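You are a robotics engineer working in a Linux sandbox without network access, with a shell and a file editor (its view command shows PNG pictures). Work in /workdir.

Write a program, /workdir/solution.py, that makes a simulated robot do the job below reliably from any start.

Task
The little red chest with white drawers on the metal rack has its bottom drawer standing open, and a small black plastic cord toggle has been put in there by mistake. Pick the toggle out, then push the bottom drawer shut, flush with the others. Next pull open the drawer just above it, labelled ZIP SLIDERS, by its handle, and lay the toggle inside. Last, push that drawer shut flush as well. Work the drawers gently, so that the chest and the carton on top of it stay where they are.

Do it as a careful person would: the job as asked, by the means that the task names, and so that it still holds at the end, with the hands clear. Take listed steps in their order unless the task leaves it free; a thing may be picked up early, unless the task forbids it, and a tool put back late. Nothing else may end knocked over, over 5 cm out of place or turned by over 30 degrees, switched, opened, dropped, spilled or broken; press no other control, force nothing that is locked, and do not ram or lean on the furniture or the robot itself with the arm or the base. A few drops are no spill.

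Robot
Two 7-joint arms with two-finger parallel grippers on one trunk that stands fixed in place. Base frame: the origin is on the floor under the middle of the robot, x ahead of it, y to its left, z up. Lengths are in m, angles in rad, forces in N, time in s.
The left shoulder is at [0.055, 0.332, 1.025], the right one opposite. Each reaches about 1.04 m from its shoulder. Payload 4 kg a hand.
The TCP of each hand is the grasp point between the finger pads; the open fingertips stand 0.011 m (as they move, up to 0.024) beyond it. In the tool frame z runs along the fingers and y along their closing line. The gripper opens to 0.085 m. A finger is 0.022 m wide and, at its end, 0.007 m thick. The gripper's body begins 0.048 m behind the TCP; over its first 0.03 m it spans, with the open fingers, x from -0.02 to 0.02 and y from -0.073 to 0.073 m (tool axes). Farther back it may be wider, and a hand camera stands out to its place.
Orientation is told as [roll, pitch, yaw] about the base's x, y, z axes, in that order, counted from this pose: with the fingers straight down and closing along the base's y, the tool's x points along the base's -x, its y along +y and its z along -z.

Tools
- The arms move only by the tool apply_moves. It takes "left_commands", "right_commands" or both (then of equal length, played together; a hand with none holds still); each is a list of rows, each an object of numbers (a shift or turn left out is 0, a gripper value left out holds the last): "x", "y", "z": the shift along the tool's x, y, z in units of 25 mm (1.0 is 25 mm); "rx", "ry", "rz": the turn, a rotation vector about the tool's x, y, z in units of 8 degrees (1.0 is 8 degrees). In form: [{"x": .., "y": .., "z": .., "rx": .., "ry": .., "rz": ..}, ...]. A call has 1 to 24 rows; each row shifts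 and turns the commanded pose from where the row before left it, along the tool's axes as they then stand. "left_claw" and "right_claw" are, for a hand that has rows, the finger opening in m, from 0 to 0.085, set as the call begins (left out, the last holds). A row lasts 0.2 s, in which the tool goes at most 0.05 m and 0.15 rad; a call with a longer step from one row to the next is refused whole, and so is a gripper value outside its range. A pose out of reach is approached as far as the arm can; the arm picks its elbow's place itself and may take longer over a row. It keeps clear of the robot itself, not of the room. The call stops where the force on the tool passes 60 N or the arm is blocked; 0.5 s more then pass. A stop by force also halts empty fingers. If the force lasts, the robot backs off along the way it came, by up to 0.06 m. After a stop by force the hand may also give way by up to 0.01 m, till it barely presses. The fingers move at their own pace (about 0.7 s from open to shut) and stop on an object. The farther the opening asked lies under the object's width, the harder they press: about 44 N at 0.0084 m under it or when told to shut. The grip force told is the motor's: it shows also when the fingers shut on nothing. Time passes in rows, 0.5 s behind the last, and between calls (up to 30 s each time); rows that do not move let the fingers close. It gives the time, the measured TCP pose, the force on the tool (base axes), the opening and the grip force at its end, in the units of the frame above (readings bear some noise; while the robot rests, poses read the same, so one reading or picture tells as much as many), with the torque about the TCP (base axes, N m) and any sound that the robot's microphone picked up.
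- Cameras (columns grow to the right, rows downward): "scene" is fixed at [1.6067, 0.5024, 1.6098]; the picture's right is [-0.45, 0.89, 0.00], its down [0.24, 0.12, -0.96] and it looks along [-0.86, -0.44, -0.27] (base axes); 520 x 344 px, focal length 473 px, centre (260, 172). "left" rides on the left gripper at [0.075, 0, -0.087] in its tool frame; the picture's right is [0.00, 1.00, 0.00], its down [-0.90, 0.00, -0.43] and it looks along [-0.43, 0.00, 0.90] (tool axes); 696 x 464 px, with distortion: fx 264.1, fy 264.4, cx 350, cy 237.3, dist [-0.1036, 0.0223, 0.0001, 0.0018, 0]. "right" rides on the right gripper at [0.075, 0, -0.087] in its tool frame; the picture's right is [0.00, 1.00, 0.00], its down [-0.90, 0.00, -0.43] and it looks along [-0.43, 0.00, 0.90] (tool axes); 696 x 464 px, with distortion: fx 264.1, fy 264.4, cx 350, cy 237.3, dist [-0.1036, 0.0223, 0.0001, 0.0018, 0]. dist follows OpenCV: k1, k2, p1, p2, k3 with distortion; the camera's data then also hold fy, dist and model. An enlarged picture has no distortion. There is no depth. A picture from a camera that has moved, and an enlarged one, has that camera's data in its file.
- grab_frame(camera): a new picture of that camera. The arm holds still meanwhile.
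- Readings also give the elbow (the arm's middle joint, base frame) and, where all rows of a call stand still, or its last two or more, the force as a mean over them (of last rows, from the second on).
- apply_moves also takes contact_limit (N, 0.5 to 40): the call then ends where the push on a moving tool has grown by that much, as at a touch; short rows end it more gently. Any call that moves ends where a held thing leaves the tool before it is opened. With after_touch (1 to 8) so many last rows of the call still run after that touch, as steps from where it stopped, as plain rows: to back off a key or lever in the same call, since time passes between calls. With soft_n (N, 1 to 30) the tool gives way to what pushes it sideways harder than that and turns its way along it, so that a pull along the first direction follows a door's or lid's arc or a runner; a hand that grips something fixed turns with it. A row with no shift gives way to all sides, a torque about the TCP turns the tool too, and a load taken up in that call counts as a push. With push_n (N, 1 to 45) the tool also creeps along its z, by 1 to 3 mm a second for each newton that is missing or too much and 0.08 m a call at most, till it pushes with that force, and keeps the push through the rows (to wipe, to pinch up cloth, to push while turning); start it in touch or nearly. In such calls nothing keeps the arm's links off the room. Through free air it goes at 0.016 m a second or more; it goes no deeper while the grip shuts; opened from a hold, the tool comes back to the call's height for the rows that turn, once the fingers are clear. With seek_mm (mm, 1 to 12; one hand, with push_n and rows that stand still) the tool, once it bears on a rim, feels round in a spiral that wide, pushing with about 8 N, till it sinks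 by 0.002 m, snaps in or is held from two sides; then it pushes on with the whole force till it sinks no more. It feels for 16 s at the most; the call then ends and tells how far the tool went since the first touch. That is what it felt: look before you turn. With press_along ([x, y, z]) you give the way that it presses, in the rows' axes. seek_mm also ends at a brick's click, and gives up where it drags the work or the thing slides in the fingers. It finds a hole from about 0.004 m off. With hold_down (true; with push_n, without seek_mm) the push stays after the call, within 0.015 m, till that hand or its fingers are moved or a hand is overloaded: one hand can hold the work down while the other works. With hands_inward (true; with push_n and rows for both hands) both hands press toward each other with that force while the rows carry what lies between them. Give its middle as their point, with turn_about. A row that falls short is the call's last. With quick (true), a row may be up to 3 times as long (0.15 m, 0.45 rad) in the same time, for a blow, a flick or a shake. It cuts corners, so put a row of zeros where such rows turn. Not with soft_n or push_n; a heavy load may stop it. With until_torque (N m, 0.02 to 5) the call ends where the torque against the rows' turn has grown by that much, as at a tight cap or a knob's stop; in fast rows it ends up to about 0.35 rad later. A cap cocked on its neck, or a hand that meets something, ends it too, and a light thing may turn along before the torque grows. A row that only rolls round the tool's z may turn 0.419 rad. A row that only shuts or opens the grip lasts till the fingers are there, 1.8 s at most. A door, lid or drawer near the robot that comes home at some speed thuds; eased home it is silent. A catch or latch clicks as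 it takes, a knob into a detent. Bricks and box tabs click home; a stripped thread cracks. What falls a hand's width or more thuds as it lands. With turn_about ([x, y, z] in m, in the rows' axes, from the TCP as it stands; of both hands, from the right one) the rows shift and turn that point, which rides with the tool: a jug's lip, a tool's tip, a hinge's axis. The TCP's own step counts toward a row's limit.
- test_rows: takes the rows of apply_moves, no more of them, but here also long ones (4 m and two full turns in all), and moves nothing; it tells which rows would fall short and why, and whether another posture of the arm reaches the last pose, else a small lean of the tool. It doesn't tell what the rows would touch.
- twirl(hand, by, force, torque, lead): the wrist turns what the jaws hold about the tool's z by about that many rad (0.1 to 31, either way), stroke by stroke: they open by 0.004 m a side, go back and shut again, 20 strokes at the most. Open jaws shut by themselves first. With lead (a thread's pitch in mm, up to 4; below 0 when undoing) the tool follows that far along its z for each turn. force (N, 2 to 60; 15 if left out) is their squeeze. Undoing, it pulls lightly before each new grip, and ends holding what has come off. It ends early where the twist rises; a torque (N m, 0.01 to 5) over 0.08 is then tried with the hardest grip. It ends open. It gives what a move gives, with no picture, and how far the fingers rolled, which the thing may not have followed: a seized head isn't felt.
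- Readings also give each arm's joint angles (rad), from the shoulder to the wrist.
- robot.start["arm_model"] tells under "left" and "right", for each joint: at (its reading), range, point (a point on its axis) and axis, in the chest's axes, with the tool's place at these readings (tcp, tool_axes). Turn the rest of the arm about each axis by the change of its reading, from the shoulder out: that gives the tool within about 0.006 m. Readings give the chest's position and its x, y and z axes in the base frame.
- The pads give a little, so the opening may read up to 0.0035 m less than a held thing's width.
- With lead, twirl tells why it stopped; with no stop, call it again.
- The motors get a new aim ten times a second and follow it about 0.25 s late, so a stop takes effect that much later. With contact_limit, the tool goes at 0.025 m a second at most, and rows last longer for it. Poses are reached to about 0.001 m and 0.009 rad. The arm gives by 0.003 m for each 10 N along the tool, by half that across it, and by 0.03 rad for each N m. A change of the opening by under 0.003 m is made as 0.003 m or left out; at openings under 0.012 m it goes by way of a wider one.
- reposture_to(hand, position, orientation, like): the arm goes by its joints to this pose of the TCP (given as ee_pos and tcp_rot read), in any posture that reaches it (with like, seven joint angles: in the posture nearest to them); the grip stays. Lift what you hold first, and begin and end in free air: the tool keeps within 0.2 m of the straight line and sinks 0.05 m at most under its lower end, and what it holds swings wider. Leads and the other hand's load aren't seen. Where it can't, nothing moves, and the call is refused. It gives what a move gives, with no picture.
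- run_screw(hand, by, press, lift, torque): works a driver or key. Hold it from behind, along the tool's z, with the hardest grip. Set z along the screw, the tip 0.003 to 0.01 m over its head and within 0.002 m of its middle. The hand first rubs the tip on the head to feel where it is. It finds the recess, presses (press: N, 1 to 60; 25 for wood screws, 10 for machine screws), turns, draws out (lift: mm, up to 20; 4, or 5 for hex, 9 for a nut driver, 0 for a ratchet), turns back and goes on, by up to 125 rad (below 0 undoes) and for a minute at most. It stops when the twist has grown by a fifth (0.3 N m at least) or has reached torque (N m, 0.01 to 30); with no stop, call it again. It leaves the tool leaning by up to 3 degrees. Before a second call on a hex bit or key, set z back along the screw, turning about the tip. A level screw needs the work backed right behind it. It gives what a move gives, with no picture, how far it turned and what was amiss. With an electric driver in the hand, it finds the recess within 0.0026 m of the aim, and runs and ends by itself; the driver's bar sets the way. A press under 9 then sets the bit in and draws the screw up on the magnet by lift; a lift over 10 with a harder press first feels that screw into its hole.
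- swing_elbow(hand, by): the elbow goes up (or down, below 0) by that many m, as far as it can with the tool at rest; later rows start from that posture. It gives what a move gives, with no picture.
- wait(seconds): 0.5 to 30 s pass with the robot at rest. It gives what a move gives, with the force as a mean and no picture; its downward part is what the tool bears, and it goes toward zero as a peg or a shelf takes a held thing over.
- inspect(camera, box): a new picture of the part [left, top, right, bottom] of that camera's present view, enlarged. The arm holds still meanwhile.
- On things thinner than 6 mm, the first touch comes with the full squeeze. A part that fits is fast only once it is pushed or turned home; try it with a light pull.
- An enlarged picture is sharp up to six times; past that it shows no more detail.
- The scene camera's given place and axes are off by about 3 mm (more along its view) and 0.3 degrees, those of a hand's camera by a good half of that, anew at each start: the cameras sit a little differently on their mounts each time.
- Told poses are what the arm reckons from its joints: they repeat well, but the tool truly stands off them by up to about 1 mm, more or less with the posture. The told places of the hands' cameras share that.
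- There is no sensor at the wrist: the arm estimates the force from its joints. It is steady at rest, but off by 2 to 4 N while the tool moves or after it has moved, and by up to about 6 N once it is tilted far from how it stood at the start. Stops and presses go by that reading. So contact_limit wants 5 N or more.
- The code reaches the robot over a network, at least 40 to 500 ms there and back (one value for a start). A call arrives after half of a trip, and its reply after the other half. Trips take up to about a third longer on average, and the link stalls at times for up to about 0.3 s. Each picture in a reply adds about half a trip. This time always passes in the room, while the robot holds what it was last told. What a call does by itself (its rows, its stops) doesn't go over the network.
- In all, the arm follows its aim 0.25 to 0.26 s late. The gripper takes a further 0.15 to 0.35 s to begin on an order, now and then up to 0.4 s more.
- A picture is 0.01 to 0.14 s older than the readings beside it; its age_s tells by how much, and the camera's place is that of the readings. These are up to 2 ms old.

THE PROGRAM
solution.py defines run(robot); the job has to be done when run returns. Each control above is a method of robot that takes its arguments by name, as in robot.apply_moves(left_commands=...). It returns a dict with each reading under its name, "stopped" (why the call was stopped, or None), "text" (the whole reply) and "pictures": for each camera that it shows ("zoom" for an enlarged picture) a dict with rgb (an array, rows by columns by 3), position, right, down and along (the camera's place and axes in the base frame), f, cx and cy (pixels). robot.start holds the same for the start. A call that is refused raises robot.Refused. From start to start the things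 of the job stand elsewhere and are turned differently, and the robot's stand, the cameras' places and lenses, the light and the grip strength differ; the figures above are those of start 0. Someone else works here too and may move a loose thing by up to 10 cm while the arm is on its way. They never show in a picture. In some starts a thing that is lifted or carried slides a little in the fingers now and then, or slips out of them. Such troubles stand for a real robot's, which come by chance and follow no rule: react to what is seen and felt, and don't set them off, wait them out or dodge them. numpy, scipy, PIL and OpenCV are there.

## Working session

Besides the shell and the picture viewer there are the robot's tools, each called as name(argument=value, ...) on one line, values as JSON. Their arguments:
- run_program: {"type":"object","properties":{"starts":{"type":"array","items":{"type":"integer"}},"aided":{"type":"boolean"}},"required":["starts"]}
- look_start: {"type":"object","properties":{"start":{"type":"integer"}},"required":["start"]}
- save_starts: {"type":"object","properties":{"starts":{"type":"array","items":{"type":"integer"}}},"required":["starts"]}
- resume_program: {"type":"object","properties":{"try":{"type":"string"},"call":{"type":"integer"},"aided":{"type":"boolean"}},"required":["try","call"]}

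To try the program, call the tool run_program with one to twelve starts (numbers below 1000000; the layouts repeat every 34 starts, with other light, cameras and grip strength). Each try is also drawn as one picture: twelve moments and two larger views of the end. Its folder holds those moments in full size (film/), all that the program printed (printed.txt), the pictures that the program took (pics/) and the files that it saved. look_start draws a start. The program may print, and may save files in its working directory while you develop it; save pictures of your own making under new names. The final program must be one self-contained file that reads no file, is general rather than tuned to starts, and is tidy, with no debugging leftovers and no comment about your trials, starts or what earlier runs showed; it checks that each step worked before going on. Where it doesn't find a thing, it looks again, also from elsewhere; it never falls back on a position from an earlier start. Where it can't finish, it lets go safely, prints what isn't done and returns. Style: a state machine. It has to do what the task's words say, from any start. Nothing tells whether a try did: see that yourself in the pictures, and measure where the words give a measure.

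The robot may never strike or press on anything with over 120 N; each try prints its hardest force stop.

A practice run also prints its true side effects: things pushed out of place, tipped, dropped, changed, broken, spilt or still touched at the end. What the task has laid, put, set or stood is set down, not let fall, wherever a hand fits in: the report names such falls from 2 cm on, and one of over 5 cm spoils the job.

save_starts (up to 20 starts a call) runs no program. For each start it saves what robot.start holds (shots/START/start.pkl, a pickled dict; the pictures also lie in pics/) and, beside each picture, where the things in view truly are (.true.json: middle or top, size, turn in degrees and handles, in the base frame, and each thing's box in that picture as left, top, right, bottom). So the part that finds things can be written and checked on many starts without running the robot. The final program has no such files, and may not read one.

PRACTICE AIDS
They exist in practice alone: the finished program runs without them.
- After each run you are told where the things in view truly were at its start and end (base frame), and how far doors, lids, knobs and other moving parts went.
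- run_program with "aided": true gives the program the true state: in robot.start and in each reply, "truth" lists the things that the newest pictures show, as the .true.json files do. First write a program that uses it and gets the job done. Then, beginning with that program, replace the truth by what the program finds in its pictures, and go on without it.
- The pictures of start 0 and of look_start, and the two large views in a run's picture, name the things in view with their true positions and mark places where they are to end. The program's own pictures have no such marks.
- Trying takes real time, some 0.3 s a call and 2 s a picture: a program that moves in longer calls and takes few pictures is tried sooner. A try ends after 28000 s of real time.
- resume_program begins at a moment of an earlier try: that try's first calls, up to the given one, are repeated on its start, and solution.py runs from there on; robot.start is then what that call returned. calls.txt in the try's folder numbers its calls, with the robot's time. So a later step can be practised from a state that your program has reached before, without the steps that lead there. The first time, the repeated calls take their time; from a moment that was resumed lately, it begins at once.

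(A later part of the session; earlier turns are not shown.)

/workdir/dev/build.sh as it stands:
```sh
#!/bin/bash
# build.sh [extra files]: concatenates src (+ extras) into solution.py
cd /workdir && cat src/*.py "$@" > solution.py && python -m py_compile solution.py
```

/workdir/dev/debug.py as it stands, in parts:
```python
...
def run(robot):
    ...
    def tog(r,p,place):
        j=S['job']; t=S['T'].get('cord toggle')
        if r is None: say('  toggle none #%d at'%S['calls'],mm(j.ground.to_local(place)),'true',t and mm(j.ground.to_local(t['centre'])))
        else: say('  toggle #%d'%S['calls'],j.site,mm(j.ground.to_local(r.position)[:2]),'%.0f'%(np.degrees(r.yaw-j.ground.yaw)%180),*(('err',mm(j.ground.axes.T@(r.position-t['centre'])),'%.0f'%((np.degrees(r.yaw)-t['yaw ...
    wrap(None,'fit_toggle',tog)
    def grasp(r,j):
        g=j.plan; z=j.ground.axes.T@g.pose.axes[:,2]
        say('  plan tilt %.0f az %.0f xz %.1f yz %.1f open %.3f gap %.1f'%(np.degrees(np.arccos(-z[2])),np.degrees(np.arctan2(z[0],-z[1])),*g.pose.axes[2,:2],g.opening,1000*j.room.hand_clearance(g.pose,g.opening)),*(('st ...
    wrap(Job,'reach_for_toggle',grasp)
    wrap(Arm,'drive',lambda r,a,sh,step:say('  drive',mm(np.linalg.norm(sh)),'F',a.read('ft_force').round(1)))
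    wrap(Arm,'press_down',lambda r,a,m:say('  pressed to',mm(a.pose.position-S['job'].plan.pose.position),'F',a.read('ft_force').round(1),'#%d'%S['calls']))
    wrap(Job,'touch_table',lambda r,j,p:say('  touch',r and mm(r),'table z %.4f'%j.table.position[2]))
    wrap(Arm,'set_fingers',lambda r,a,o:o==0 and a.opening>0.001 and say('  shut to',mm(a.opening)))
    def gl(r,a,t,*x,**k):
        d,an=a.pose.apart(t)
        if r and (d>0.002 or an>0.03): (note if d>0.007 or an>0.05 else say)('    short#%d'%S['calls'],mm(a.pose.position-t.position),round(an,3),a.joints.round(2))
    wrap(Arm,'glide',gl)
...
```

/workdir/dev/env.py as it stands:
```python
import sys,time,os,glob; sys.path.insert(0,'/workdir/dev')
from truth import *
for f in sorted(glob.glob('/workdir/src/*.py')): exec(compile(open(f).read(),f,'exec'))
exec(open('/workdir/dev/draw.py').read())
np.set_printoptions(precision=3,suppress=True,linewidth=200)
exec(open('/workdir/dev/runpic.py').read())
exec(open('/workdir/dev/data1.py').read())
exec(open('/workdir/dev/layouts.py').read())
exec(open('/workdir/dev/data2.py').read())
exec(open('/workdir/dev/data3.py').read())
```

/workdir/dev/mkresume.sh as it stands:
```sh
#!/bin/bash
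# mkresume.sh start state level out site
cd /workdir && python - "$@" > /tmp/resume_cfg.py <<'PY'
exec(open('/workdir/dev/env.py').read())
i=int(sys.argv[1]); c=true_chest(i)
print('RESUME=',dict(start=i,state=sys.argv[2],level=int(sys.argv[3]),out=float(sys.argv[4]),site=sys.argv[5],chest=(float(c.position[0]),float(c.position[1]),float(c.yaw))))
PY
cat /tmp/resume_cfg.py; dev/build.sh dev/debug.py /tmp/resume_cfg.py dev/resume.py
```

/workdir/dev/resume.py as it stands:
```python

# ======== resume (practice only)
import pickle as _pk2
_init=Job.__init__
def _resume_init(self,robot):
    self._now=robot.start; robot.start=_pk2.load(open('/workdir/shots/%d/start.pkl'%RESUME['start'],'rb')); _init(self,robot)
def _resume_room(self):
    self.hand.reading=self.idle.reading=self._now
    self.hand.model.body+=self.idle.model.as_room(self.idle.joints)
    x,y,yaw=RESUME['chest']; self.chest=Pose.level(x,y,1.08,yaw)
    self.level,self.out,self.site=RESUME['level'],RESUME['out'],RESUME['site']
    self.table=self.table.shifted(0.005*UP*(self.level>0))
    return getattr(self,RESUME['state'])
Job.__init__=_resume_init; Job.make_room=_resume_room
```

resume_program(try="024_start8", call=45, aided=true)

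```text
start 8: the program crashed; ended at 88 s after 7 calls; force stops 0; side effects: none; picture: runs/032_start8/film.png
truly, at the start (base frame, m): cord toggle middle [0.65, -0.433, 1.099], turned -95.0 degrees; zip teeth drawer middle [0.709, -0.404, 1.102], slid to 0.12 (shut 0.0, open 0.128); zip sliders drawer middle [0.709, -0.524, 1.16], slid to 0.0 (shut 0.0, open 0.128); cut bundle middle [0.23, -0.505, 1.125], turned -95.0 degrees; cut bundle middle [0.23, -0.505, 1.095], turned -90.0 degrees; pattern block middle [0.41, -0.595, 1.19], turned -180.0 degrees
truly, at the end (base frame, m): cord toggle middle [0.726, -0.45, 1.099], turned -95.0 degrees; zip teeth drawer middle [0.709, -0.404, 1.102], slid to 0.12 (shut 0.0, open 0.128); zip sliders drawer middle [0.709, -0.524, 1.16], slid to 0.0 (shut 0.0, open 0.128); zip ends drawer middle [0.709, -0.524, 1.218], slid to 0.0 (shut 0.0, open 0.128); zip pullers drawer middle [0.709, -0.524, 1.276], slid to 0.0 (shut 0.0, open 0.128); little chest middle [0.709, -0.53, 1.2], turned -180.0 degrees; sealed carton middle [0.699, -0.53, 1.37], turned -180.0 degrees; pattern block middle [0.41, -0.595, 1.19], turned -180.0 degrees
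truly, parts that move: zip teeth drawer slides from 0 (shut) to 128 (open) mm: 120 at the start, 120 to 120 on the way, 120 at the end; zip sliders drawer slides from 0 (shut) to 128 (open) mm: 0 at the start, 0 to 0 on the way, 0 at the end; zip ends drawer slides from 0 (shut) to 128 (open) mm: 0 at the start, 0 to 0 on the way, 0 at the end; zip pullers drawer slides from 0 (shut) to 128 (open) mm: 0 at the start, 0 to 0 on the way, 0 at the end
cfr cpu 2 
Traceback (most recent call last):
  File "solution.py", line 1598, in run
    try: _run(R())
         ~~~~^^^^^
  File "solution.py", line 1510, in run
    state = state()
  File "solution.py", line 1557, in g
    r=f(*a,**k); after(r,*a,**k); return r
                 ~~~~~^^^^^^^^^^
  File "solution.py", line 1587, in grasp
    g=j.plan; z=j.ground.axes.T@g.pose.axes[:,2]
                                ^^^^^^
AttributeError: 'NoneType' object has no attribute 'pose'
```

```bash
cd /workdir && sed -i "s/wrap(Job,'reach_for_toggle',grasp)/wrap(Job,'reach_for_toggle',lambda r,j:j.plan and r.__name__!='open_wider' and grasp(r,j))/" dev/debug.py && dev/mkresume.sh 8 look_at_chest 0 0.12 drawer
```

```text
RESUME= {'start': 8, 'state': 'look_at_chest', 'level': 0, 'out': 0.12, 'site': 'drawer', 'chest': (0.709, -0.53, -0.0)}
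```

resume_program(try="024_start8", call=45, aided=true)

```text
start 8: the program ran to its end; ended at 425 s after 194 calls; force stops 0; side effects: none; picture: runs/033_start8/film.png
truly, at the start (base frame, m): cord toggle middle [0.65, -0.433, 1.099], turned -95.0 degrees; zip teeth drawer middle [0.709, -0.404, 1.102], slid to 0.12 (shut 0.0, open 0.128); zip sliders drawer middle [0.709, -0.524, 1.16], slid to 0.0 (shut 0.0, open 0.128); cut bundle middle [0.23, -0.505, 1.125], turned -95.0 degrees; cut bundle middle [0.23, -0.505, 1.095], turned -90.0 degrees; pattern block middle [0.41, -0.595, 1.19], turned -180.0 degrees
truly, at the end (base frame, m): zip teeth drawer middle [0.709, -0.523, 1.102], slid to 0.0 (shut 0.0, open 0.128); zip sliders drawer middle [0.709, -0.523, 1.16], slid to 0.0 (shut 0.0, open 0.128); zip ends drawer middle [0.709, -0.523, 1.218], slid to 0.0 (shut 0.0, open 0.128); zip pullers drawer middle [0.709, -0.523, 1.276], slid to 0.0 (shut 0.0, open 0.128); little chest middle [0.709, -0.53, 1.2], turned 180.0 degrees; sealed carton middle [0.699, -0.53, 1.37], turned 180.0 degrees; pattern block middle [0.41, -0.595, 1.19], turned -180.0 degrees
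truly, parts that move: zip teeth drawer slides from 0 (shut) to 128 (open) mm: 120 at the start, -0 to 126.2 on the way, 0 at the end; zip sliders drawer slides from 0 (shut) to 128 (open) mm: 0 at the start, 0 to 117.3 on the way, 0 at the end; zip ends drawer slides from 0 (shut) to 128 (open) mm: 0 at the start, 0 to 0 on the way, 0 at the end; zip pullers drawer slides from 0 (shut) to 128 (open) mm: 0 at the start, 0 to 0 on the way, 0 at the end
Done: the toggle lies in the ZIP SLIDERS drawer, and both drawers are shut.
cfrWfrDcfrDcfrTLfSOfrTLfS cpu 28 REFUSED#12 reposture_to it found no way there; nothing moved; #113 heard: thud
```

```bash
cd /workdir && grep -v "from \[" runs/033_start8/log.txt | cut -c1-200
```

```text
find_table #0 t=0
make_room #0 t=0
look_at_chest #0 t=81
  chest share 0.97 err [-0.6, -0.7, 0.6] yaw -0.00
  out 119.2 expected 120.0 true 0.12 
find_toggle #3 t=84
  rim err [-0.8, 0.5, -1.3] yaw -0.29
  toggle #7 drawer [16.5, -65.9] 175 err [-1.3, -0.8, -1.3] -0 tilt 0
reach_for_toggle #7 t=88
open_wider #7 t=88
    REFUSED#12 reposture_to it found no way there; nothing moved
{'hand': 'right', 'position': [0.9209512237921753, -0.04756992817078953, 1.2907151948526052], 'like': [-2.4272633700995065, -0.9836619372928974, -2.4305340143252665, 0.8067039450650078, -1.46132626866
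    repost#13 3.1s off 0.09
    repost#15 2.2s off 0.08
  shut to 6.1
    short#19 [-0.1, -2.6, -0.1] 0.0 [-2.35 -1.09 -2.45  1.04 -2.15 -1.4  -0.37]
  drive 5.8 F [ 2.6 -2.5  4.2]
    short#23 [-0.7, 3.3, -3.7] 0.0 [-2.32 -1.15 -2.46  0.88 -2.2  -1.52 -0.3 ]
  chest share 0.98 err [-0.4, -1.9, -0.4] yaw -0.29
  out 124.9 expected 125.2 true 0.126 
find_toggle #28 t=124
  rim err [-0.7, 0.2, -1.6] yaw -0.37
  toggle none #32 at [-28.0, -90.5, 6.0] true [17.7, -61.5, 7.6]
  toggle none #33 at [-84.0, -92.5, 6.0] true [17.7, -61.5, 7.6]
  toggle #34 drawer [16.5, -62.5] 175 err [-1.2, -1.0, -1.6] -1 tilt 0
reach_for_toggle #34 t=129
  plan tilt 57 az 37 xz 0.8 yz 0.0 open 0.000 gap 2.6 stroke [-4.6, 6.6] eye [3.8, 0.8, -0.5]
drag_toggle #37 t=144
  pressed to [0.1, -0.4, 1.7] F [ 3.2 -0.1  4.6] #40
  drive 8.0 F [ 3.8 -1.2  7.4]
    short#44 [0.1, 0.4, -3.0] 0.006 [-2.61 -0.56 -2.54  1.36 -2.43 -0.84  1.74]
look_at_chest #46 t=157
  chest share 1.00 err [-0.4, -1.4, -0.6] yaw -0.37
  out 124.5 expected 124.9 true 0.126 
find_toggle #49 t=159
  rim err [-0.7, 1.2, -1.5] yaw -0.33
  toggle #53 drawer [11.1, -57.0] 175 err [-0.6, -0.7, -1.5] -1 tilt 0
reach_for_toggle #53 t=164
  plan tilt 51 az 7 xz 0.8 yz 0.0 open 0.000 gap 3.6 stroke [-8.6, 44.2] eye [3.9, 0.8, -0.6]
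drag_toggle #56 t=179
  pressed to [-0.5, 0.2, 1.8] F [3.2 1.3 5.7] #59
    short#60 [-1.3, -1.8, -0.3] 0.003 [-2.77 -0.96 -2.57  0.46 -2.71 -1.72  1.73]
  drive 45.0 F [ 2.7 -0.4  4.6]
    short#63 [0.6, 1.5, -3.0] 0.004 [-2.77 -0.97 -2.57  0.44 -2.71 -1.73  1.73]
look_at_chest #65 t=196
  chest share 0.98 err [-0.3, -1.1, -0.4] yaw -0.33
  out 124.6 expected 124.5 true 0.1262 
find_toggle #68 t=198
  rim err [-0.7, 1.0, -1.0] yaw -0.30
  toggle #72 drawer [2.1, -14.3] 175 err [-0.3, -1.0, -1.0] -1 tilt 0
reach_for_toggle #72 t=203
  plan tilt 52 az 5 xz 0.8 yz 0.0 open 0.038 gap 7.2 firm True eye [4.2, 0.8, -1.1]
take_toggle #75 t=213
  shut to 22.4
lay_toggle #79 t=220
    repost#80 3.5s off 0.05
    stop#83 ommanded pose now lies on the row's line, as far along as the tool got [0.8, -1.5, 2.6]
  touch 5.7 table z 0.7500
find_toggle #86 t=238
  toggle #93 table [-2.5, -0.2] 131 err [-1.7, 0.4, -1.3] -0 tilt 0
shut_drawer #93 t=249
  chest share 1.00 err [-0.9, -0.0, 0.8] yaw -0.30
  out 125.0 expected 124.6 true 0.1262 
  drive 122.2 F [5.  3.3 0.8]
  chest share 0.90 err [-0.2, -0.4, 0.2] yaw -0.30
  out 6.0 expected 4.6 true 0.0069 
    #113 heard: thud
  drive 10.6 F [1.3 6.4 1.4]
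    short#117 [-0.1, -2.4, 1.1] 0.003 [-2.21 -0.97 -1.89  1.29  0.31  1.01 -1.45]
  chest share 0.90 err [-0.3, -0.6, 0.8] yaw -0.30
  out -0.3 expected 0.0 true 0.0 
open_drawer #120 t=289
    repost#124 3.3s off 0.07
  shut to 6.1
    short#129 [-0.0, -3.9, -0.1] 0.011 [-2.32 -1.05 -2.3   1.   -2.24 -1.37 -0.23]
  drive 118.0 F [ 1.1 -3.6  3.9]
    short#133 [-0.0, 4.7, -1.0] 0.008 [-2.3  -1.11 -2.31  0.84 -2.28 -1.48 -0.15]
  chest share 1.00 err [-0.4, -1.4, -0.5] yaw -0.30
  out 116.4 expected 117.5 true 0.1173 
find_toggle #139 t=328
    repost#143 3.1s off 0.04
  toggle #147 table [-2.8, -0.1] 131 err [-2.0, 0.5, -1.3] -0 tilt 0
reach_for_toggle #147 t=342
  plan tilt 52 az -49 xz 0.8 yz 0.0 open 0.036 gap 32.0 firm True eye [4.3, 0.8, -1.1]
take_toggle #154 t=361
    stop#156 ommanded pose now lies on the row's line, as far along as the tool got [0.2, -0.7, 2.2]
  touch -0.7 table z 0.7557
  shut to 22.1
lay_toggle #160 t=373
    repost#163 1.5s off 0.09
    short#164 [1.2, 0.8, -1.4] 0.004 [-2.58 -0.59 -2.25  1.    0.04  1.17 -0.77]
find_toggle #168 t=390
  rim err [-0.4, 0.9, -0.1] yaw -0.33
  toggle #173 drawer [-2.5, -25.7] 40 err [-0.6, -0.6, -0.1] -0 tilt 0
shut_drawer #173 t=396
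  chest share 1.00 err [-0.6, -1.1, 0.1] yaw -0.33
  out 116.2 expected 116.4 true 0.1173 
    short#181 [1.1, 3.1, 0.3] 0.007 [-2.24 -0.92 -1.8   1.23  0.24  1.02 -1.3 ]
  drive 113.5 F [2.2 6.5 0.5]
    short#183 [-1.5, -4.0, 0.0] 0.007 [-2.21 -0.93 -1.81  1.17  0.25  1.1  -1.32]
  chest share 0.92 err [-0.5, -1.1, 0.5] yaw -0.33
  out 6.0 expected 5.0 true 0.0068 
    short#189 [0.8, 4.2, -0.3] 0.006 [-2.24 -0.91 -1.8   1.25  0.26  1.   -1.3 ]
  drive 9.5 F [4.1 5.8 2.1]
    short#191 [-0.5, -3.5, 0.2] 0.01 [-2.22 -0.92 -1.82  1.18  0.25  1.09 -1.31]
  chest share 0.91 err [-0.5, -1.3, 0.2] yaw -0.33
  out -1.1 expected 0.0 true 0.0 
```

```bash
cd /workdir && dev/mkresume.sh 15 find_toggle 1 0.1173 table
```

```text
RESUME= {'start': 15, 'state': 'find_toggle', 'level': 1, 'out': 0.1173, 'site': 'table', 'chest': (0.6, -0.617, -0.0)}
```

resume_program(try="030_start15", call=127, aided=true)

```text
start 15: the program ran to its end; ended at 375 s after 55 calls; force stops 0; side effects: none; picture: runs/034_start15/film.png
truly, at the start (base frame, m): cord toggle middle [0.676, -0.479, 1.099], turned 62.0 degrees; zip teeth drawer middle [0.6, -0.491, 1.102], slid to 0.12 (shut 0.0, open 0.128); zip sliders drawer middle [0.6, -0.611, 1.16], slid to 0.0 (shut 0.0, open 0.128); cut bundle middle [0.18, -0.555, 1.125], turned -95.0 degrees; cut bundle middle [0.18, -0.555, 1.095], turned -90.0 degrees; pattern block middle [0.36, -0.645, 1.19], turned -180.0 degrees; zip pullers drawer middle [0.6, -0.611, 1.276], slid to 0.0 (shut 0.0, open 0.128); zip ends drawer middle [0.6, -0.611, 1.218], slid to 0.0 (shut 0.0, open 0.128); sealed carton middle [0.59, -0.617, 1.37], turned -180.0 degrees; little chest middle [0.6, -0.617, 1.2], turned -180.0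 degrees
truly, at the end (base frame, m): cord toggle middle [0.6, -0.594, 1.157], turned -3.0 degrees; zip teeth drawer middle [0.6, -0.611, 1.102], slid to 0.0 (shut 0.0, open 0.128); zip sliders drawer middle [0.6, -0.611, 1.16], slid to 0.0 (shut 0.0, open 0.128); zip ends drawer middle [0.6, -0.611, 1.218], slid to 0.0 (shut 0.0, open 0.128); zip pullers drawer middle [0.6, -0.611, 1.276], slid to 0.0 (shut 0.0, open 0.128); little chest middle [0.6, -0.617, 1.2], turned -180.0 degrees; sealed carton middle [0.59, -0.617, 1.37], turned -180.0 degrees; pattern block middle [0.36, -0.645, 1.19], turned -180.0 degrees; cut bundle middle [0.18, -0.555, 1.125], turned -95.0 degrees; cut bundle middle [0.18, -0.555, 1.095], turned -90.0 degrees; label basket middle [0.6, -0.685, 0.92], turned -180.0 degrees
truly, parts that move: zip teeth drawer slides from 0 (shut) to 128 (open) mm: 120 at the start, -0 to 120 on the way, 0 at the end; zip sliders drawer slides from 0 (shut) to 128 (open) mm: 0 at the start, 0 to 118 on the way, 0 at the end; zip pullers drawer slides from 0 (shut) to 128 (open) mm: 0 at the start, 0 to 0 on the way, 0 at the end; zip ends drawer slides from 0 (shut) to 128 (open) mm: 0 at the start, 0 to 0 on the way, 0 at the end
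Done: the toggle lies in the ZIP SLIDERS drawer, and both drawers are shut.
frTLfS cpu 8
```

```bash
cd /workdir && grep -v "from \[" runs/034_start15/log.txt | cut -c1-200
```

```text
find_table #0 t=0
make_room #0 t=0
find_toggle #0 t=264
  toggle #7 table [30.6, 58.5] 66 err [1.3, 0.5, -2.0] 22 tilt 90
reach_for_toggle #7 t=276
  plan tilt 4 az -51 xz -0.1 yz 0.0 open 0.026 gap 31.8 firm True eye [-0.1, -0.7, -1.9]
take_toggle #13 t=296
    stop#15 ommanded pose now lies on the row's line, as far along as the tool got [0.1, -0.4, 1.6]
  touch 0.1 table z 0.7550
  shut to 11.8
lay_toggle #19 t=308
    repost#20 4.1s off 0.07
find_toggle #26 t=326
  rim err [0.6, 1.0, -0.6] yaw 0.23
  toggle #34 drawer [-0.7, -3.6] 87 err [0.8, 0.0, -0.6] 0 tilt 0
shut_drawer #34 t=341
  chest share 0.99 err [1.5, -0.8, -0.5] yaw 0.23
  out 117.2 expected 117.3 true 0.118 
  drive 114.9 F [-1.5 -2.3  1.6]
  chest share 0.90 err [0.8, -0.9, -0.9] yaw 0.23
  out 4.1 expected 5.3 true 0.0051 
  drive 8.5 F [-1.6  1.2  1.4]
  chest share 0.87 err [0.5, -1.1, -0.8] yaw 0.23
  out -0.9 expected 0.0 true 0.0 
```

```bash
cd /workdir && dev/build.sh dev/debug.py
```

```text
(no output)
```

run_program(starts=[1025,1018,1038,1039,73,1012,1003,1044,1021,1041,1048,1023], aided=true)

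```text
start 1025: the program ran to its end; ended at 360 s after 181 calls; force stops 0; side effects: none; picture: runs/035_start1025/film.png
truly, at the start (base frame, m): zip teeth drawer middle [0.072, -0.573, 1.102], slid to 0.12 (shut 0.0, open 0.128); zip sliders drawer middle [-0.013, -0.657, 1.16], slid to 0.0 (shut 0.0, open 0.128)
truly, at the end (base frame, m): cord toggle middle [-0.001, -0.646, 1.157], turned 40.0 degrees; zip teeth drawer middle [-0.014, -0.659, 1.102], slid to 0.0 (shut 0.0, open 0.128); zip sliders drawer middle [-0.014, -0.659, 1.16], slid to 0.0 (shut 0.0, open 0.128); zip ends drawer middle [-0.014, -0.659, 1.218], slid to 0.0 (shut 0.0, open 0.128); zip pullers drawer middle [-0.014, -0.659, 1.276], slid to 0.0 (shut 0.0, open 0.128); little chest middle [-0.019, -0.663, 1.2], turned 134.0 degrees; sealed carton middle [-0.026, -0.656, 1.37], turned 135.0 degrees; pattern block middle [-0.202, -0.569, 1.19], turned 135.0 degrees; cut bundle middle [-0.265, -0.378, 1.125], turned -140.0 degrees; cut bundle middle [-0.265, -0.378, 1.095], turned -135.0 degrees
truly, parts that move: zip teeth drawer slides from 0 (shut) to 128 (open) mm: 120 at the start, -0 to 120 on the way, 0 at the end; zip sliders drawer slides from 0 (shut) to 128 (open) mm: 0 at the start, 0 to 118.8 on the way, 0 at the end; zip ends drawer slides from 0 (shut) to 128 (open) mm: 0 at the start, 0 to 0 on the way, 0 at the end; zip pullers drawer slides from 0 (shut) to 128 (open) mm: 0 at the start, 0 to 0 on the way, 0 at the end
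Done: the toggle lies in the ZIP SLIDERS drawer, and both drawers are shut.
cfrDcfrTLfSOfrTLfS cpu 31

start 1018: the program ran to its end; ended at 403 s after 165 calls; force stops 0; side effects: none; picture: runs/035_start1018/film.png
truly, at the start (base frame, m): cord toggle middle [0.555, -0.434, 1.099], turned -52.0 degrees; zip teeth drawer middle [0.593, -0.404, 1.102], slid to 0.12 (shut 0.0, open 0.128); zip sliders drawer middle [0.593, -0.524, 1.16], slid to 0.0 (shut 0.0, open 0.128); pattern block middle [0.31, -0.595, 1.19], turned -180.0 degrees; cut bundle middle [0.13, -0.505, 1.125], turned -95.0 degrees; cut bundle middle [0.13, -0.505, 1.095], turned -90.0 degrees; zip pullers drawer middle [0.593, -0.524, 1.276], slid to 0.0 (shut 0.0, open 0.128); zip ends drawer middle [0.593, -0.524, 1.218], slid to 0.0 (shut 0.0, open 0.128); sealed carton middle [0.583, -0.53, 1.37], turned -180.0 degrees; little chest middle [0.593, -0.53, 1.2], turned -180.0 degrees; bag of cords middle [0.51, -0.558, 1.61], turned -180.0 degrees
truly, at the end (base frame, m): cord toggle middle [0.594, -0.52, 1.157], turned -66.0 degrees; zip teeth drawer middle [0.593, -0.524, 1.102], slid to 0.0 (shut 0.0, open 0.128); zip sliders drawer middle [0.593, -0.524, 1.16], slid to 0.0 (shut 0.0, open 0.128); zip ends drawer middle [0.593, -0.524, 1.218], slid to 0.0 (shut 0.0, open 0.128); zip pullers drawer middle [0.593, -0.524, 1.276], slid to 0.0 (shut 0.0, open 0.128); little chest middle [0.593, -0.531, 1.2], turned -180.0 degrees; sealed carton middle [0.583, -0.531, 1.37], turned -180.0 degrees; pattern block middle [0.31, -0.595, 1.19], turned -180.0 degrees
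truly, parts that move: zip teeth drawer slides from 0 (shut) to 128 (open) mm: 120 at the start, -0 to 120.1 on the way, 0 at the end; zip sliders drawer slides from 0 (shut) to 128 (open) mm: 0 at the start, 0 to 116.9 on the way, 0 at the end; zip pullers drawer slides from 0 (shut) to 128 (open) mm: 0 at the start, 0 to 0 on the way, 0 at the end; zip ends drawer slides from 0 (shut) to 128 (open) mm: 0 at the start, 0 to 0 on the way, 0 at the end
Done: the toggle lies in the ZIP SLIDERS drawer, and both drawers are shut.
cfrDcfrTLfSOfrTLfS cpu 30

start 1038: the program ran to its end; ended at 347 s after 178 calls; force stops 0; side effects: none; picture: runs/035_start1038/film.png
truly, at the start (base frame, m): zip teeth drawer middle [0.55, -0.477, 1.102], slid to 0.12 (shut 0.0, open 0.128); zip sliders drawer middle [0.55, -0.597, 1.16], slid to 0.0 (shut 0.0, open 0.128); cut bundle middle [0.13, -0.505, 1.125], turned -95.0 degrees; pattern block middle [0.31, -0.595, 1.19], turned -180.0 degrees; cut bundle middle [0.13, -0.505, 1.095], turned -90.0 degrees; zip pullers drawer middle [0.55, -0.597, 1.276], slid to 0.0 (shut 0.0, open 0.128); zip ends drawer middle [0.55, -0.597, 1.218], slid to 0.0 (shut 0.0, open 0.128); sealed carton middle [0.54, -0.603, 1.37], turned -180.0 degrees; little chest middle [0.55, -0.603, 1.2], turned -180.0 degrees; bag of cords middle [0.511, -0.558, 1.61], turned -180.0 degrees
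truly, at the end (base frame, m): cord toggle middle [0.549, -0.58, 1.157], turned 10.0 degrees; zip teeth drawer middle [0.551, -0.599, 1.102], slid to 0.0 (shut 0.0, open 0.128); zip sliders drawer middle [0.551, -0.599, 1.16], slid to 0.0 (shut 0.0, open 0.128); zip ends drawer middle [0.551, -0.599, 1.218], slid to 0.0 (shut 0.0, open 0.128); zip pullers drawer middle [0.551, -0.599, 1.276], slid to 0.0 (shut 0.0, open 0.128); little chest middle [0.551, -0.606, 1.2], turned -179.0 degrees; sealed carton middle [0.541, -0.606, 1.37], turned -179.0 degrees; pattern block middle [0.31, -0.595, 1.19], turned -180.0 degrees; cut bundle middle [0.13, -0.505, 1.125], turned -95.0 degrees; cut bundle middle [0.13, -0.505, 1.095], turned -90.0 degrees; label basket middle [0.55, -0.635, 0.92], turned -180.0 degrees; bag of cords middle [0.511, -0.558, 1.61], turned -180.0 degrees
truly, parts that move: zip teeth drawer slides from 0 (shut) to 128 (open) mm: 120 at the start, -0 to 120 on the way, 0 at the end; zip sliders drawer slides from 0 (shut) to 128 (open) mm: 0 at the start, 0 to 116.6 on the way, 0 at the end; zip pullers drawer slides from 0 (shut) to 128 (open) mm: 0 at the start, 0 to 0 on the way, 0 at the end; zip ends drawer slides from 0 (shut) to 128 (open) mm: 0 at the start, 0 to 0 on the way, 0 at the end
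Done: the toggle lies in the ZIP SLIDERS drawer, and both drawers are shut.
cfrDcfrTLfSOfrTLfS cpu 33 stop#63 e held thing left the tool; the commanded pose is now the measured one [-1.0, 0.5, -0.3]; #63 heard: thud; #172 heard: thud

start 1039: the program ran to its end; ended at 508 s after 210 calls; force stops 0; side effects: none; picture: runs/035_start1039/film.png
truly, at the start (base frame, m): zip teeth drawer middle [0.115, -0.615, 1.102], slid to 0.12 (shut 0.0, open 0.128); zip sliders drawer middle [0.03, -0.7, 1.16], slid to 0.0 (shut 0.0, open 0.128); zip pullers drawer middle [0.03, -0.7, 1.276], slid to 0.0 (shut 0.0, open 0.128); zip ends drawer middle [0.03, -0.7, 1.218], slid to 0.0 (shut 0.0, open 0.128); sealed carton middle [0.018, -0.697, 1.37], turned 135.0 degrees; little chest middle [0.025, -0.704, 1.2], turned 135.0 degrees
truly, at the end (base frame, m): cord toggle middle [0.044, -0.687, 1.157], turned 40.0 degrees; zip teeth drawer middle [0.029, -0.701, 1.102], slid to 0.0 (shut 0.0, open 0.128); zip sliders drawer middle [0.029, -0.701, 1.16], slid to 0.0 (shut 0.0, open 0.128); zip ends drawer middle [0.029, -0.701, 1.218], slid to 0.0 (shut 0.0, open 0.128); zip pullers drawer middle [0.029, -0.701, 1.276], slid to 0.0 (shut 0.0, open 0.128); little chest middle [0.024, -0.705, 1.2], turned 135.0 degrees; sealed carton middle [0.018, -0.698, 1.37], turned 135.0 degrees; pattern block middle [-0.166, -0.605, 1.19], turned 135.0 degrees; cut bundle middle [-0.23, -0.414, 1.125], turned -140.0 degrees; cut bundle middle [-0.23, -0.414, 1.095], turned -135.0 degrees
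truly, parts that move: zip teeth drawer slides from 0 (shut) to 128 (open) mm: 120 at the start, -0 to 120 on the way, 0 at the end; zip sliders drawer slides from 0 (shut) to 128 (open) mm: 0 at the start, 0 to 117.5 on the way, 0 at the end; zip pullers drawer slides from 0 (shut) to 128 (open) mm: 0 at the start, 0 to 0 on the way, 0 at the end; zip ends drawer slides from 0 (shut) to 128 (open) mm: 0 at the start, 0 to 0 on the way, 0 at the end
Done: the toggle lies in the ZIP SLIDERS drawer, and both drawers are shut.
cfrDcfrDcfrTLfSOfrTfrTLfS cpu 51 stop#178 ommanded pose now lies on the row's line, as far along as the tool got [0.7, 0.4, -0.8]

start 73: the program ran to its end; ended at 351 s after 181 calls; force stops 0; side effects: none; picture: runs/035_start73/film.png
truly, at the start (base frame, m): cord toggle middle [0.167, -0.585, 1.099], turned 9.0 degrees; zip teeth drawer middle [0.072, -0.573, 1.102], slid to 0.12 (shut 0.0, open 0.128); zip sliders drawer middle [-0.013, -0.657, 1.16], slid to 0.0 (shut 0.0, open 0.128); zip pullers drawer middle [-0.013, -0.657, 1.276], slid to 0.0 (shut 0.0, open 0.128); zip ends drawer middle [-0.013, -0.657, 1.218], slid to 0.0 (shut 0.0, open 0.128); little chest middle [-0.017, -0.662, 1.2], turned 135.0 degrees; sealed carton middle [-0.024, -0.655, 1.37], turned 135.0 degrees
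truly, at the end (base frame, m): cord toggle middle [-0.001, -0.647, 1.157], turned 40.0 degrees; zip teeth drawer middle [-0.014, -0.659, 1.102], slid to 0.0 (shut 0.0, open 0.128); zip sliders drawer middle [-0.014, -0.659, 1.16], slid to 0.0 (shut 0.0, open 0.128); zip ends drawer middle [-0.014, -0.659, 1.218], slid to 0.0 (shut 0.0, open 0.128); zip pullers drawer middle [-0.014, -0.659, 1.276], slid to 0.0 (shut 0.0, open 0.128); little chest middle [-0.018, -0.663, 1.2], turned 135.0 degrees; sealed carton middle [-0.025, -0.656, 1.37], turned 135.0 degrees; pattern block middle [-0.202, -0.569, 1.19], turned 135.0 degrees; cut bundle middle [-0.265, -0.378, 1.125], turned -140.0 degrees; cut bundle middle [-0.265, -0.378, 1.095], turned -135.0 degrees
truly, parts that move: zip teeth drawer slides from 0 (shut) to 128 (open) mm: 120 at the start, -0 to 120 on the way, 0 at the end; zip sliders drawer slides from 0 (shut) to 128 (open) mm: 0 at the start, 0 to 117.8 on the way, 0 at the end; zip pullers drawer slides from 0 (shut) to 128 (open) mm: 0 at the start, 0 to 0 on the way, 0 at the end; zip ends drawer slides from 0 (shut) to 128 (open) mm: 0 at the start, 0 to 0 on the way, 0 at the end
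Done: the toggle lies in the ZIP SLIDERS drawer, and both drawers are shut.
cfrDcfrTLfSOfrTLfS cpu 34

start 1012: the program ran to its end; ended at 460 s after 222 calls; force stops 0; side effects: none; picture: runs/035_start1012/film.png
truly, at the start (base frame, m): cord toggle middle [0.499, -0.394, 1.099], turned 37.0 degrees; zip teeth drawer middle [0.55, -0.458, 1.102], slid to 0.12 (shut 0.0, open 0.128); zip sliders drawer middle [0.55, -0.578, 1.16], slid to 0.0 (shut 0.0, open 0.128); pattern block middle [0.31, -0.595, 1.19], turned -180.0 degrees; cut bundle middle [0.13, -0.505, 1.125], turned -95.0 degrees; cut bundle middle [0.13, -0.505, 1.095], turned -90.0 degrees; zip pullers drawer middle [0.55, -0.578, 1.276], slid to 0.0 (shut 0.0, open 0.128); zip ends drawer middle [0.55, -0.578, 1.218], slid to 0.0 (shut 0.0, open 0.128); sealed carton middle [0.54, -0.584, 1.37], turned -180.0 degrees; little chest middle [0.55, -0.584, 1.2], turned -180.0 degrees; bag of cords middle [0.511, -0.558, 1.61], turned -180.0 degrees
truly, at the end (base frame, m): cord toggle middle [0.55, -0.562, 1.157], turned 20.0 degrees; zip teeth drawer middle [0.551, -0.58, 1.102], slid to 0.0 (shut 0.0, open 0.128); zip sliders drawer middle [0.551, -0.58, 1.16], slid to 0.0 (shut 0.0, open 0.128); zip ends drawer middle [0.551, -0.58, 1.218], slid to 0.0 (shut 0.0, open 0.128); zip pullers drawer middle [0.551, -0.58, 1.276], slid to 0.0 (shut 0.0, open 0.128); little chest middle [0.551, -0.586, 1.2], turned -180.0 degrees; sealed carton middle [0.54, -0.586, 1.37], turned -180.0 degrees; pattern block middle [0.31, -0.595, 1.19], turned -180.0 degrees; cut bundle middle [0.13, -0.505, 1.125], turned -95.0 degrees; cut bundle middle [0.13, -0.505, 1.095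], turned -90.0 degrees; label basket middle [0.55, -0.635, 0.92], turned -180.0 degrees; bag of cords middle [0.511, -0.558, 1.61], turned -180.0 degrees
truly, parts that move: zip teeth drawer slides from 0 (shut) to 128 (open) mm: 120 at the start, -0 to 120 on the way, 0 at the end; zip sliders drawer slides from 0 (shut) to 128 (open) mm: 0 at the start, 0 to 117.3 on the way, 0 at the end; zip pullers drawer slides from 0 (shut) to 128 (open) mm: 0 at the start, 0 to 0 on the way, 0 at the end; zip ends drawer slides from 0 (shut) to 128 (open) mm: 0 at the start, 0 to 0 on the way, 0 at the end
Done: the toggle lies in the ZIP SLIDERS drawer, and both drawers are shut.
cfrDcfrTfrDcfrTLfSOfrTLfS cpu 63

start 1003: the program ran to its end; ended at 287 s after 139 calls; force stops 0; side effects: none; picture: runs/035_start1003/film.png
truly, at the start (base frame, m): cord toggle middle [0.092, -0.615, 1.099], turned -67.0 degrees; zip teeth drawer middle [0.109, -0.669, 1.102], slid to 0.12 (shut 0.0, open 0.128); zip sliders drawer middle [0.024, -0.754, 1.16], slid to 0.0 (shut 0.0, open 0.128); zip pullers drawer middle [0.024, -0.754, 1.276], slid to 0.0 (shut 0.0, open 0.128); zip ends drawer middle [0.024, -0.754, 1.218], slid to 0.0 (shut 0.0, open 0.128)
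truly, at the end (base frame, m): cord toggle middle [0.039, -0.74, 1.157], turned -50.0 degrees; zip teeth drawer middle [0.023, -0.755, 1.102], slid to 0.0 (shut 0.0, open 0.128); zip sliders drawer middle [0.023, -0.755, 1.16], slid to 0.0 (shut 0.0, open 0.128); zip ends drawer middle [0.023, -0.755, 1.218], slid to 0.0 (shut 0.0, open 0.128); zip pullers drawer middle [0.023, -0.755, 1.276], slid to 0.0 (shut 0.0, open 0.128); little chest middle [0.019, -0.759, 1.2], turned 135.0 degrees; sealed carton middle [0.012, -0.752, 1.37], turned 135.0 degrees; pattern block middle [-0.166, -0.605, 1.19], turned 135.0 degrees; cut bundle middle [-0.23, -0.414, 1.125], turned -140.0 degrees; cut bundle middle [-0.23, -0.414, 1.095], turned -135.0 degrees; bag of cords middle [0.001, -0.72, 1.61], turned 135.0 degrees; label basket middle [-0.025, -0.803, 0.92], turned 135.0 degrees
truly, parts that move: zip teeth drawer slides from 0 (shut) to 128 (open) mm: 120 at the start, -0 to 120 on the way, 0 at the end; zip sliders drawer slides from 0 (shut) to 128 (open) mm: 0 at the start, 0 to 117.8 on the way, 0 at the end; zip pullers drawer slides from 0 (shut) to 128 (open) mm: 0 at the start, 0 to 0 on the way, 0 at the end; zip ends drawer slides from 0 (shut) to 128 (open) mm: 0 at the start, 0 to 0 on the way, 0 at the end
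Done: the toggle lies in the ZIP SLIDERS drawer, and both drawers are shut.
cfrTLfSOfrTLfS cpu 14 #64 heard: thud

start 1044: the program ran to its end; ended at 288 s after 158 calls; force stops 0; side effects: none; picture: runs/035_start1044/film.png
truly, at the start (base frame, m): cord toggle middle [0.643, -0.391, 1.099], turned -53.0 degrees; zip teeth drawer middle [0.61, -0.404, 1.102], slid to 0.12 (shut 0.0, open 0.128); zip sliders drawer middle [0.61, -0.524, 1.16], slid to 0.0 (shut 0.0, open 0.128); cut bundle middle [0.23, -0.505, 1.125], turned -95.0 degrees; cut bundle middle [0.23, -0.505, 1.095], turned -90.0 degrees; pattern block middle [0.41, -0.595, 1.19], turned -180.0 degrees; zip pullers drawer middle [0.61, -0.524, 1.276], slid to 0.0 (shut 0.0, open 0.128); zip ends drawer middle [0.61, -0.524, 1.218], slid to 0.0 (shut 0.0, open 0.128); sealed carton middle [0.6, -0.53, 1.37], turned -180.0 degrees; little chest middle [0.61, -0.53, 1.2], turned -180.0 degrees
truly, at the end (base frame, m): cord toggle middle [0.609, -0.516, 1.157], turned -150.0 degrees; zip teeth drawer middle [0.61, -0.523, 1.102], slid to 0.0 (shut 0.0, open 0.128); zip sliders drawer middle [0.61, -0.523, 1.16], slid to 0.0 (shut 0.0, open 0.128); zip ends drawer middle [0.61, -0.523, 1.218], slid to 0.0 (shut 0.0, open 0.128); zip pullers drawer middle [0.61, -0.523, 1.276], slid to 0.0 (shut 0.0, open 0.128); little chest middle [0.61, -0.529, 1.2], turned -180.0 degrees; sealed carton middle [0.6, -0.53, 1.37], turned -180.0 degrees; pattern block middle [0.41, -0.595, 1.19], turned -180.0 degrees; cut bundle middle [0.23, -0.505, 1.125], turned -95.0 degrees; cut bundle middle [0.23, -0.505, 1.095], turned -90.0 degrees
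truly, parts that move: zip teeth drawer slides from 0 (shut) to 128 (open) mm: 120 at the start, -0 to 120 on the way, 0 at the end; zip sliders drawer slides from 0 (shut) to 128 (open) mm: 0 at the start, 0 to 117.7 on the way, 0 at the end; zip pullers drawer slides from 0 (shut) to 128 (open) mm: 0 at the start, 0 to 0 on the way, 0 at the end; zip ends drawer slides from 0 (shut) to 128 (open) mm: 0 at the start, 0 to 0 on the way, 0 at the end
Done: the toggle lies in the ZIP SLIDERS drawer, and both drawers are shut.
cfrTfrTLfSOfrTLfS cpu 17 repost#122 7.2s off 0.03

start 1021: the program ran to its end; ended at 318 s after 163 calls; force stops 0; side effects: none; picture: runs/035_start1021/film.png
truly, at the start (base frame, m): cord toggle middle [0.617, -0.443, 1.099], turned -45.0 degrees; zip teeth drawer middle [0.598, -0.404, 1.102], slid to 0.12 (shut 0.0, open 0.128); zip sliders drawer middle [0.598, -0.524, 1.16], slid to 0.0 (shut 0.0, open 0.128); pattern block middle [0.31, -0.595, 1.19], turned -180.0 degrees; cut bundle middle [0.13, -0.505, 1.125], turned -95.0 degrees; cut bundle middle [0.13, -0.505, 1.095], turned -90.0 degrees; zip pullers drawer middle [0.598, -0.524, 1.276], slid to 0.0 (shut 0.0, open 0.128); zip ends drawer middle [0.598, -0.524, 1.218], slid to 0.0 (shut 0.0, open 0.128); sealed carton middle [0.588, -0.53, 1.37], turned -180.0 degrees; little chest middle [0.598, -0.53, 1.2], turned -180.0 degrees; bag of cords middle [0.511, -0.558, 1.61], turned -180.0 degrees
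truly, at the end (base frame, m): cord toggle middle [0.599, -0.519, 1.157], turned -50.0 degrees; zip teeth drawer middle [0.598, -0.525, 1.102], slid to 0.0 (shut 0.0, open 0.128); zip sliders drawer middle [0.598, -0.525, 1.16], slid to 0.0 (shut 0.0, open 0.128); zip ends drawer middle [0.598, -0.525, 1.218], slid to 0.0 (shut 0.0, open 0.128); zip pullers drawer middle [0.598, -0.525, 1.276], slid to 0.0 (shut 0.0, open 0.128); little chest middle [0.598, -0.531, 1.2], turned -180.0 degrees; sealed carton middle [0.589, -0.531, 1.37], turned -180.0 degrees; pattern block middle [0.31, -0.595, 1.19], turned -180.0 degrees
truly, parts that move: zip teeth drawer slides from 0 (shut) to 128 (open) mm: 120 at the start, -0 to 120.1 on the way, 0 at the end; zip sliders drawer slides from 0 (shut) to 128 (open) mm: 0 at the start, 0 to 117.1 on the way, 0 at the end; zip pullers drawer slides from 0 (shut) to 128 (open) mm: 0 at the start, 0 to 0 on the way, 0 at the end; zip ends drawer slides from 0 (shut) to 128 (open) mm: 0 at the start, 0 to 0 on the way, 0 at the end
Done: the toggle lies in the ZIP SLIDERS drawer, and both drawers are shut.
cfrDcfrTLfSOfrTLfS cpu 22 #158 heard: thud

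start 1041: the program ran to its end; ended at 329 s after 162 calls; force stops 0; side effects: none; picture: runs/035_start1041/film.png
truly, at the start (base frame, m): zip teeth drawer middle [0.5, -0.467, 1.102], slid to 0.12 (shut 0.0, open 0.128); zip sliders drawer middle [0.5, -0.587, 1.16], slid to 0.0 (shut 0.0, open 0.128); pattern block middle [0.26, -0.595, 1.19], turned -180.0 degrees; cut bundle middle [0.08, -0.505, 1.125], turned -95.0 degrees; zip pullers drawer middle [0.5, -0.587, 1.276], slid to 0.0 (shut 0.0, open 0.128); zip ends drawer middle [0.5, -0.587, 1.218], slid to 0.0 (shut 0.0, open 0.128); cut bundle middle [0.08, -0.505, 1.095], turned -90.0 degrees; sealed carton middle [0.49, -0.593, 1.37], turned -180.0 degrees; little chest middle [0.5, -0.593, 1.2], turned -180.0 degrees
truly, at the end (base frame, m): cord toggle middle [0.5, -0.567, 1.157], turned -90.0 degrees; zip teeth drawer middle [0.5, -0.587, 1.102], slid to 0.0 (shut 0.0, open 0.128); zip sliders drawer middle [0.5, -0.587, 1.16], slid to 0.0 (shut 0.0, open 0.128); zip ends drawer middle [0.5, -0.587, 1.218], slid to 0.0 (shut 0.0, open 0.128); zip pullers drawer middle [0.5, -0.587, 1.276], slid to 0.0 (shut 0.0, open 0.128); little chest middle [0.5, -0.593, 1.2], turned -180.0 degrees; sealed carton middle [0.49, -0.593, 1.37], turned -180.0 degrees; pattern block middle [0.26, -0.595, 1.19], turned -180.0 degrees; cut bundle middle [0.08, -0.505, 1.125], turned -95.0 degrees; cut bundle middle [0.08, -0.505, 1.095], turned -90.0 degrees; label basket middle [0.5, -0.635, 0.92], turned -180.0 degrees
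truly, parts that move: zip teeth drawer slides from 0 (shut) to 128 (open) mm: 120 at the start, -0 to 120.1 on the way, 0 at the end; zip sliders drawer slides from 0 (shut) to 128 (open) mm: 0 at the start, 0 to 117.1 on the way, 0 at the end; zip pullers drawer slides from 0 (shut) to 128 (open) mm: 0 at the start, 0 to 0 on the way, 0 at the end; zip ends drawer slides from 0 (shut) to 128 (open) mm: 0 at the start, 0 to 0 on the way, 0 at the end
Done: the toggle lies in the ZIP SLIDERS drawer, and both drawers are shut.
cfrDcfrTLfSOfrTLfS cpu 23

start 1048: the program ran to its end; ended at 328 s after 171 calls; force stops 0; side effects: none; picture: runs/035_start1048/film.png
truly, at the start (base frame, m): cord toggle middle [0.6, -0.565, 1.099], turned 117.0 degrees; zip teeth drawer middle [0.6, -0.527, 1.102], slid to 0.12 (shut 0.0, open 0.128); zip sliders drawer middle [0.6, -0.647, 1.16], slid to 0.0 (shut 0.0, open 0.128); cut bundle middle [0.18, -0.555, 1.125], turned -95.0 degrees; cut bundle middle [0.18, -0.555, 1.095], turned -90.0 degrees; pattern block middle [0.36, -0.645, 1.19], turned -180.0 degrees; zip pullers drawer middle [0.6, -0.647, 1.276], slid to 0.0 (shut 0.0, open 0.128); zip ends drawer middle [0.6, -0.647, 1.218], slid to 0.0 (shut 0.0, open 0.128); sealed carton middle [0.59, -0.653, 1.37], turned -180.0 degrees; little chest middle [0.6, -0.653, 1.2], turned -180.0 degrees
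truly, at the end (base frame, m): cord toggle middle [0.6, -0.632, 1.157], turned 100.0 degrees; zip teeth drawer middle [0.601, -0.649, 1.102], slid to 0.0 (shut 0.0, open 0.128); zip sliders drawer middle [0.601, -0.649, 1.16], slid to 0.0 (shut 0.0, open 0.128); zip ends drawer middle [0.601, -0.649, 1.218], slid to 0.0 (shut 0.0, open 0.128); zip pullers drawer middle [0.601, -0.649, 1.276], slid to 0.0 (shut 0.0, open 0.128); little chest middle [0.601, -0.655, 1.2], turned -180.0 degrees; sealed carton middle [0.59, -0.655, 1.37], turned -180.0 degrees; pattern block middle [0.36, -0.645, 1.19], turned -180.0 degrees; cut bundle middle [0.18, -0.555, 1.125], turned -95.0 degrees; cut bundle middle [0.18, -0.555, 1.095], turned -90.0 degrees; label basket middle [0.6, -0.685, 0.92], turned -180.0 degrees; bag of cords middle [0.561, -0.608, 1.61], turned -180.0 degrees
truly, parts that move: zip teeth drawer slides from 0 (shut) to 128 (open) mm: 120 at the start, -0 to 120.1 on the way, 0 at the end; zip sliders drawer slides from 0 (shut) to 128 (open) mm: 0 at the start, 0 to 118.2 on the way, 0 at the end; zip pullers drawer slides from 0 (shut) to 128 (open) mm: 0 at the start, 0 to 0 on the way, 0 at the end; zip ends drawer slides from 0 (shut) to 128 (open) mm: 0 at the start, 0 to 0 on the way, 0 at the end
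Done: the toggle lies in the ZIP SLIDERS drawer, and both drawers are shut.
cfrDcfrTLfSOfrTLfS cpu 20

start 1023: the program ran to its end; ended at 263 s after 146 calls; force stops 0; side effects: none; picture: runs/035_start1023/film.png
truly, at the start (base frame, m): cord toggle middle [0.499, -0.406, 1.099], turned 10.0 degrees; zip teeth drawer middle [0.55, -0.454, 1.102], slid to 0.12 (shut 0.0, open 0.128); zip sliders drawer middle [0.55, -0.574, 1.16], slid to 0.0 (shut 0.0, open 0.128); cut bundle middle [0.13, -0.505, 1.125], turned -95.0 degrees; cut bundle middle [0.13, -0.505, 1.095], turned -90.0 degrees; pattern block middle [0.31, -0.595, 1.19], turned -180.0 degrees; zip pullers drawer middle [0.55, -0.574, 1.276], slid to 0.0 (shut 0.0, open 0.128); zip ends drawer middle [0.55, -0.574, 1.218], slid to 0.0 (shut 0.0, open 0.128); sealed carton middle [0.54, -0.58, 1.37], turned -180.0 degrees; little chest middle [0.55, -0.58, 1.2], turned -180.0 degrees
truly, at the end (base frame, m): cord toggle middle [0.549, -0.551, 1.157], turned 20.0 degrees; zip teeth drawer middle [0.55, -0.574, 1.102], slid to 0.0 (shut 0.0, open 0.128); zip sliders drawer middle [0.55, -0.574, 1.16], slid to 0.0 (shut 0.0, open 0.128); zip ends drawer middle [0.55, -0.574, 1.218], slid to 0.0 (shut 0.0, open 0.128); zip pullers drawer middle [0.55, -0.574, 1.276], slid to 0.0 (shut 0.0, open 0.128); little chest middle [0.55, -0.58, 1.2], turned -180.0 degrees; sealed carton middle [0.54, -0.58, 1.37], turned -180.0 degrees; pattern block middle [0.31, -0.595, 1.19], turned -180.0 degrees; cut bundle middle [0.13, -0.505, 1.125], turned -95.0 degrees; cut bundle middle [0.13, -0.505, 1.095], turned -90.0 degrees; bag of cords middle [0.511, -0.558, 1.61], turned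 -180.0 degrees; label basket middle [0.55, -0.635, 0.92], turned -180.0 degrees
truly, parts that move: zip teeth drawer slides from 0 (shut) to 128 (open) mm: 120 at the start, -0 to 120 on the way, 0 at the end; zip sliders drawer slides from 0 (shut) to 128 (open) mm: 0 at the start, 0 to 116.6 on the way, 0 at the end; zip pullers drawer slides from 0 (shut) to 128 (open) mm: 0 at the start, 0 to 0 on the way, 0 at the end; zip ends drawer slides from 0 (shut) to 128 (open) mm: 0 at the start, 0 to 0 on the way, 0 at the end
Done: the toggle lies in the ZIP SLIDERS drawer, and both drawers are shut.
cfrTLfSOfrTLfS cpu 13 #67 heard: thud; #142 heard: thud
```

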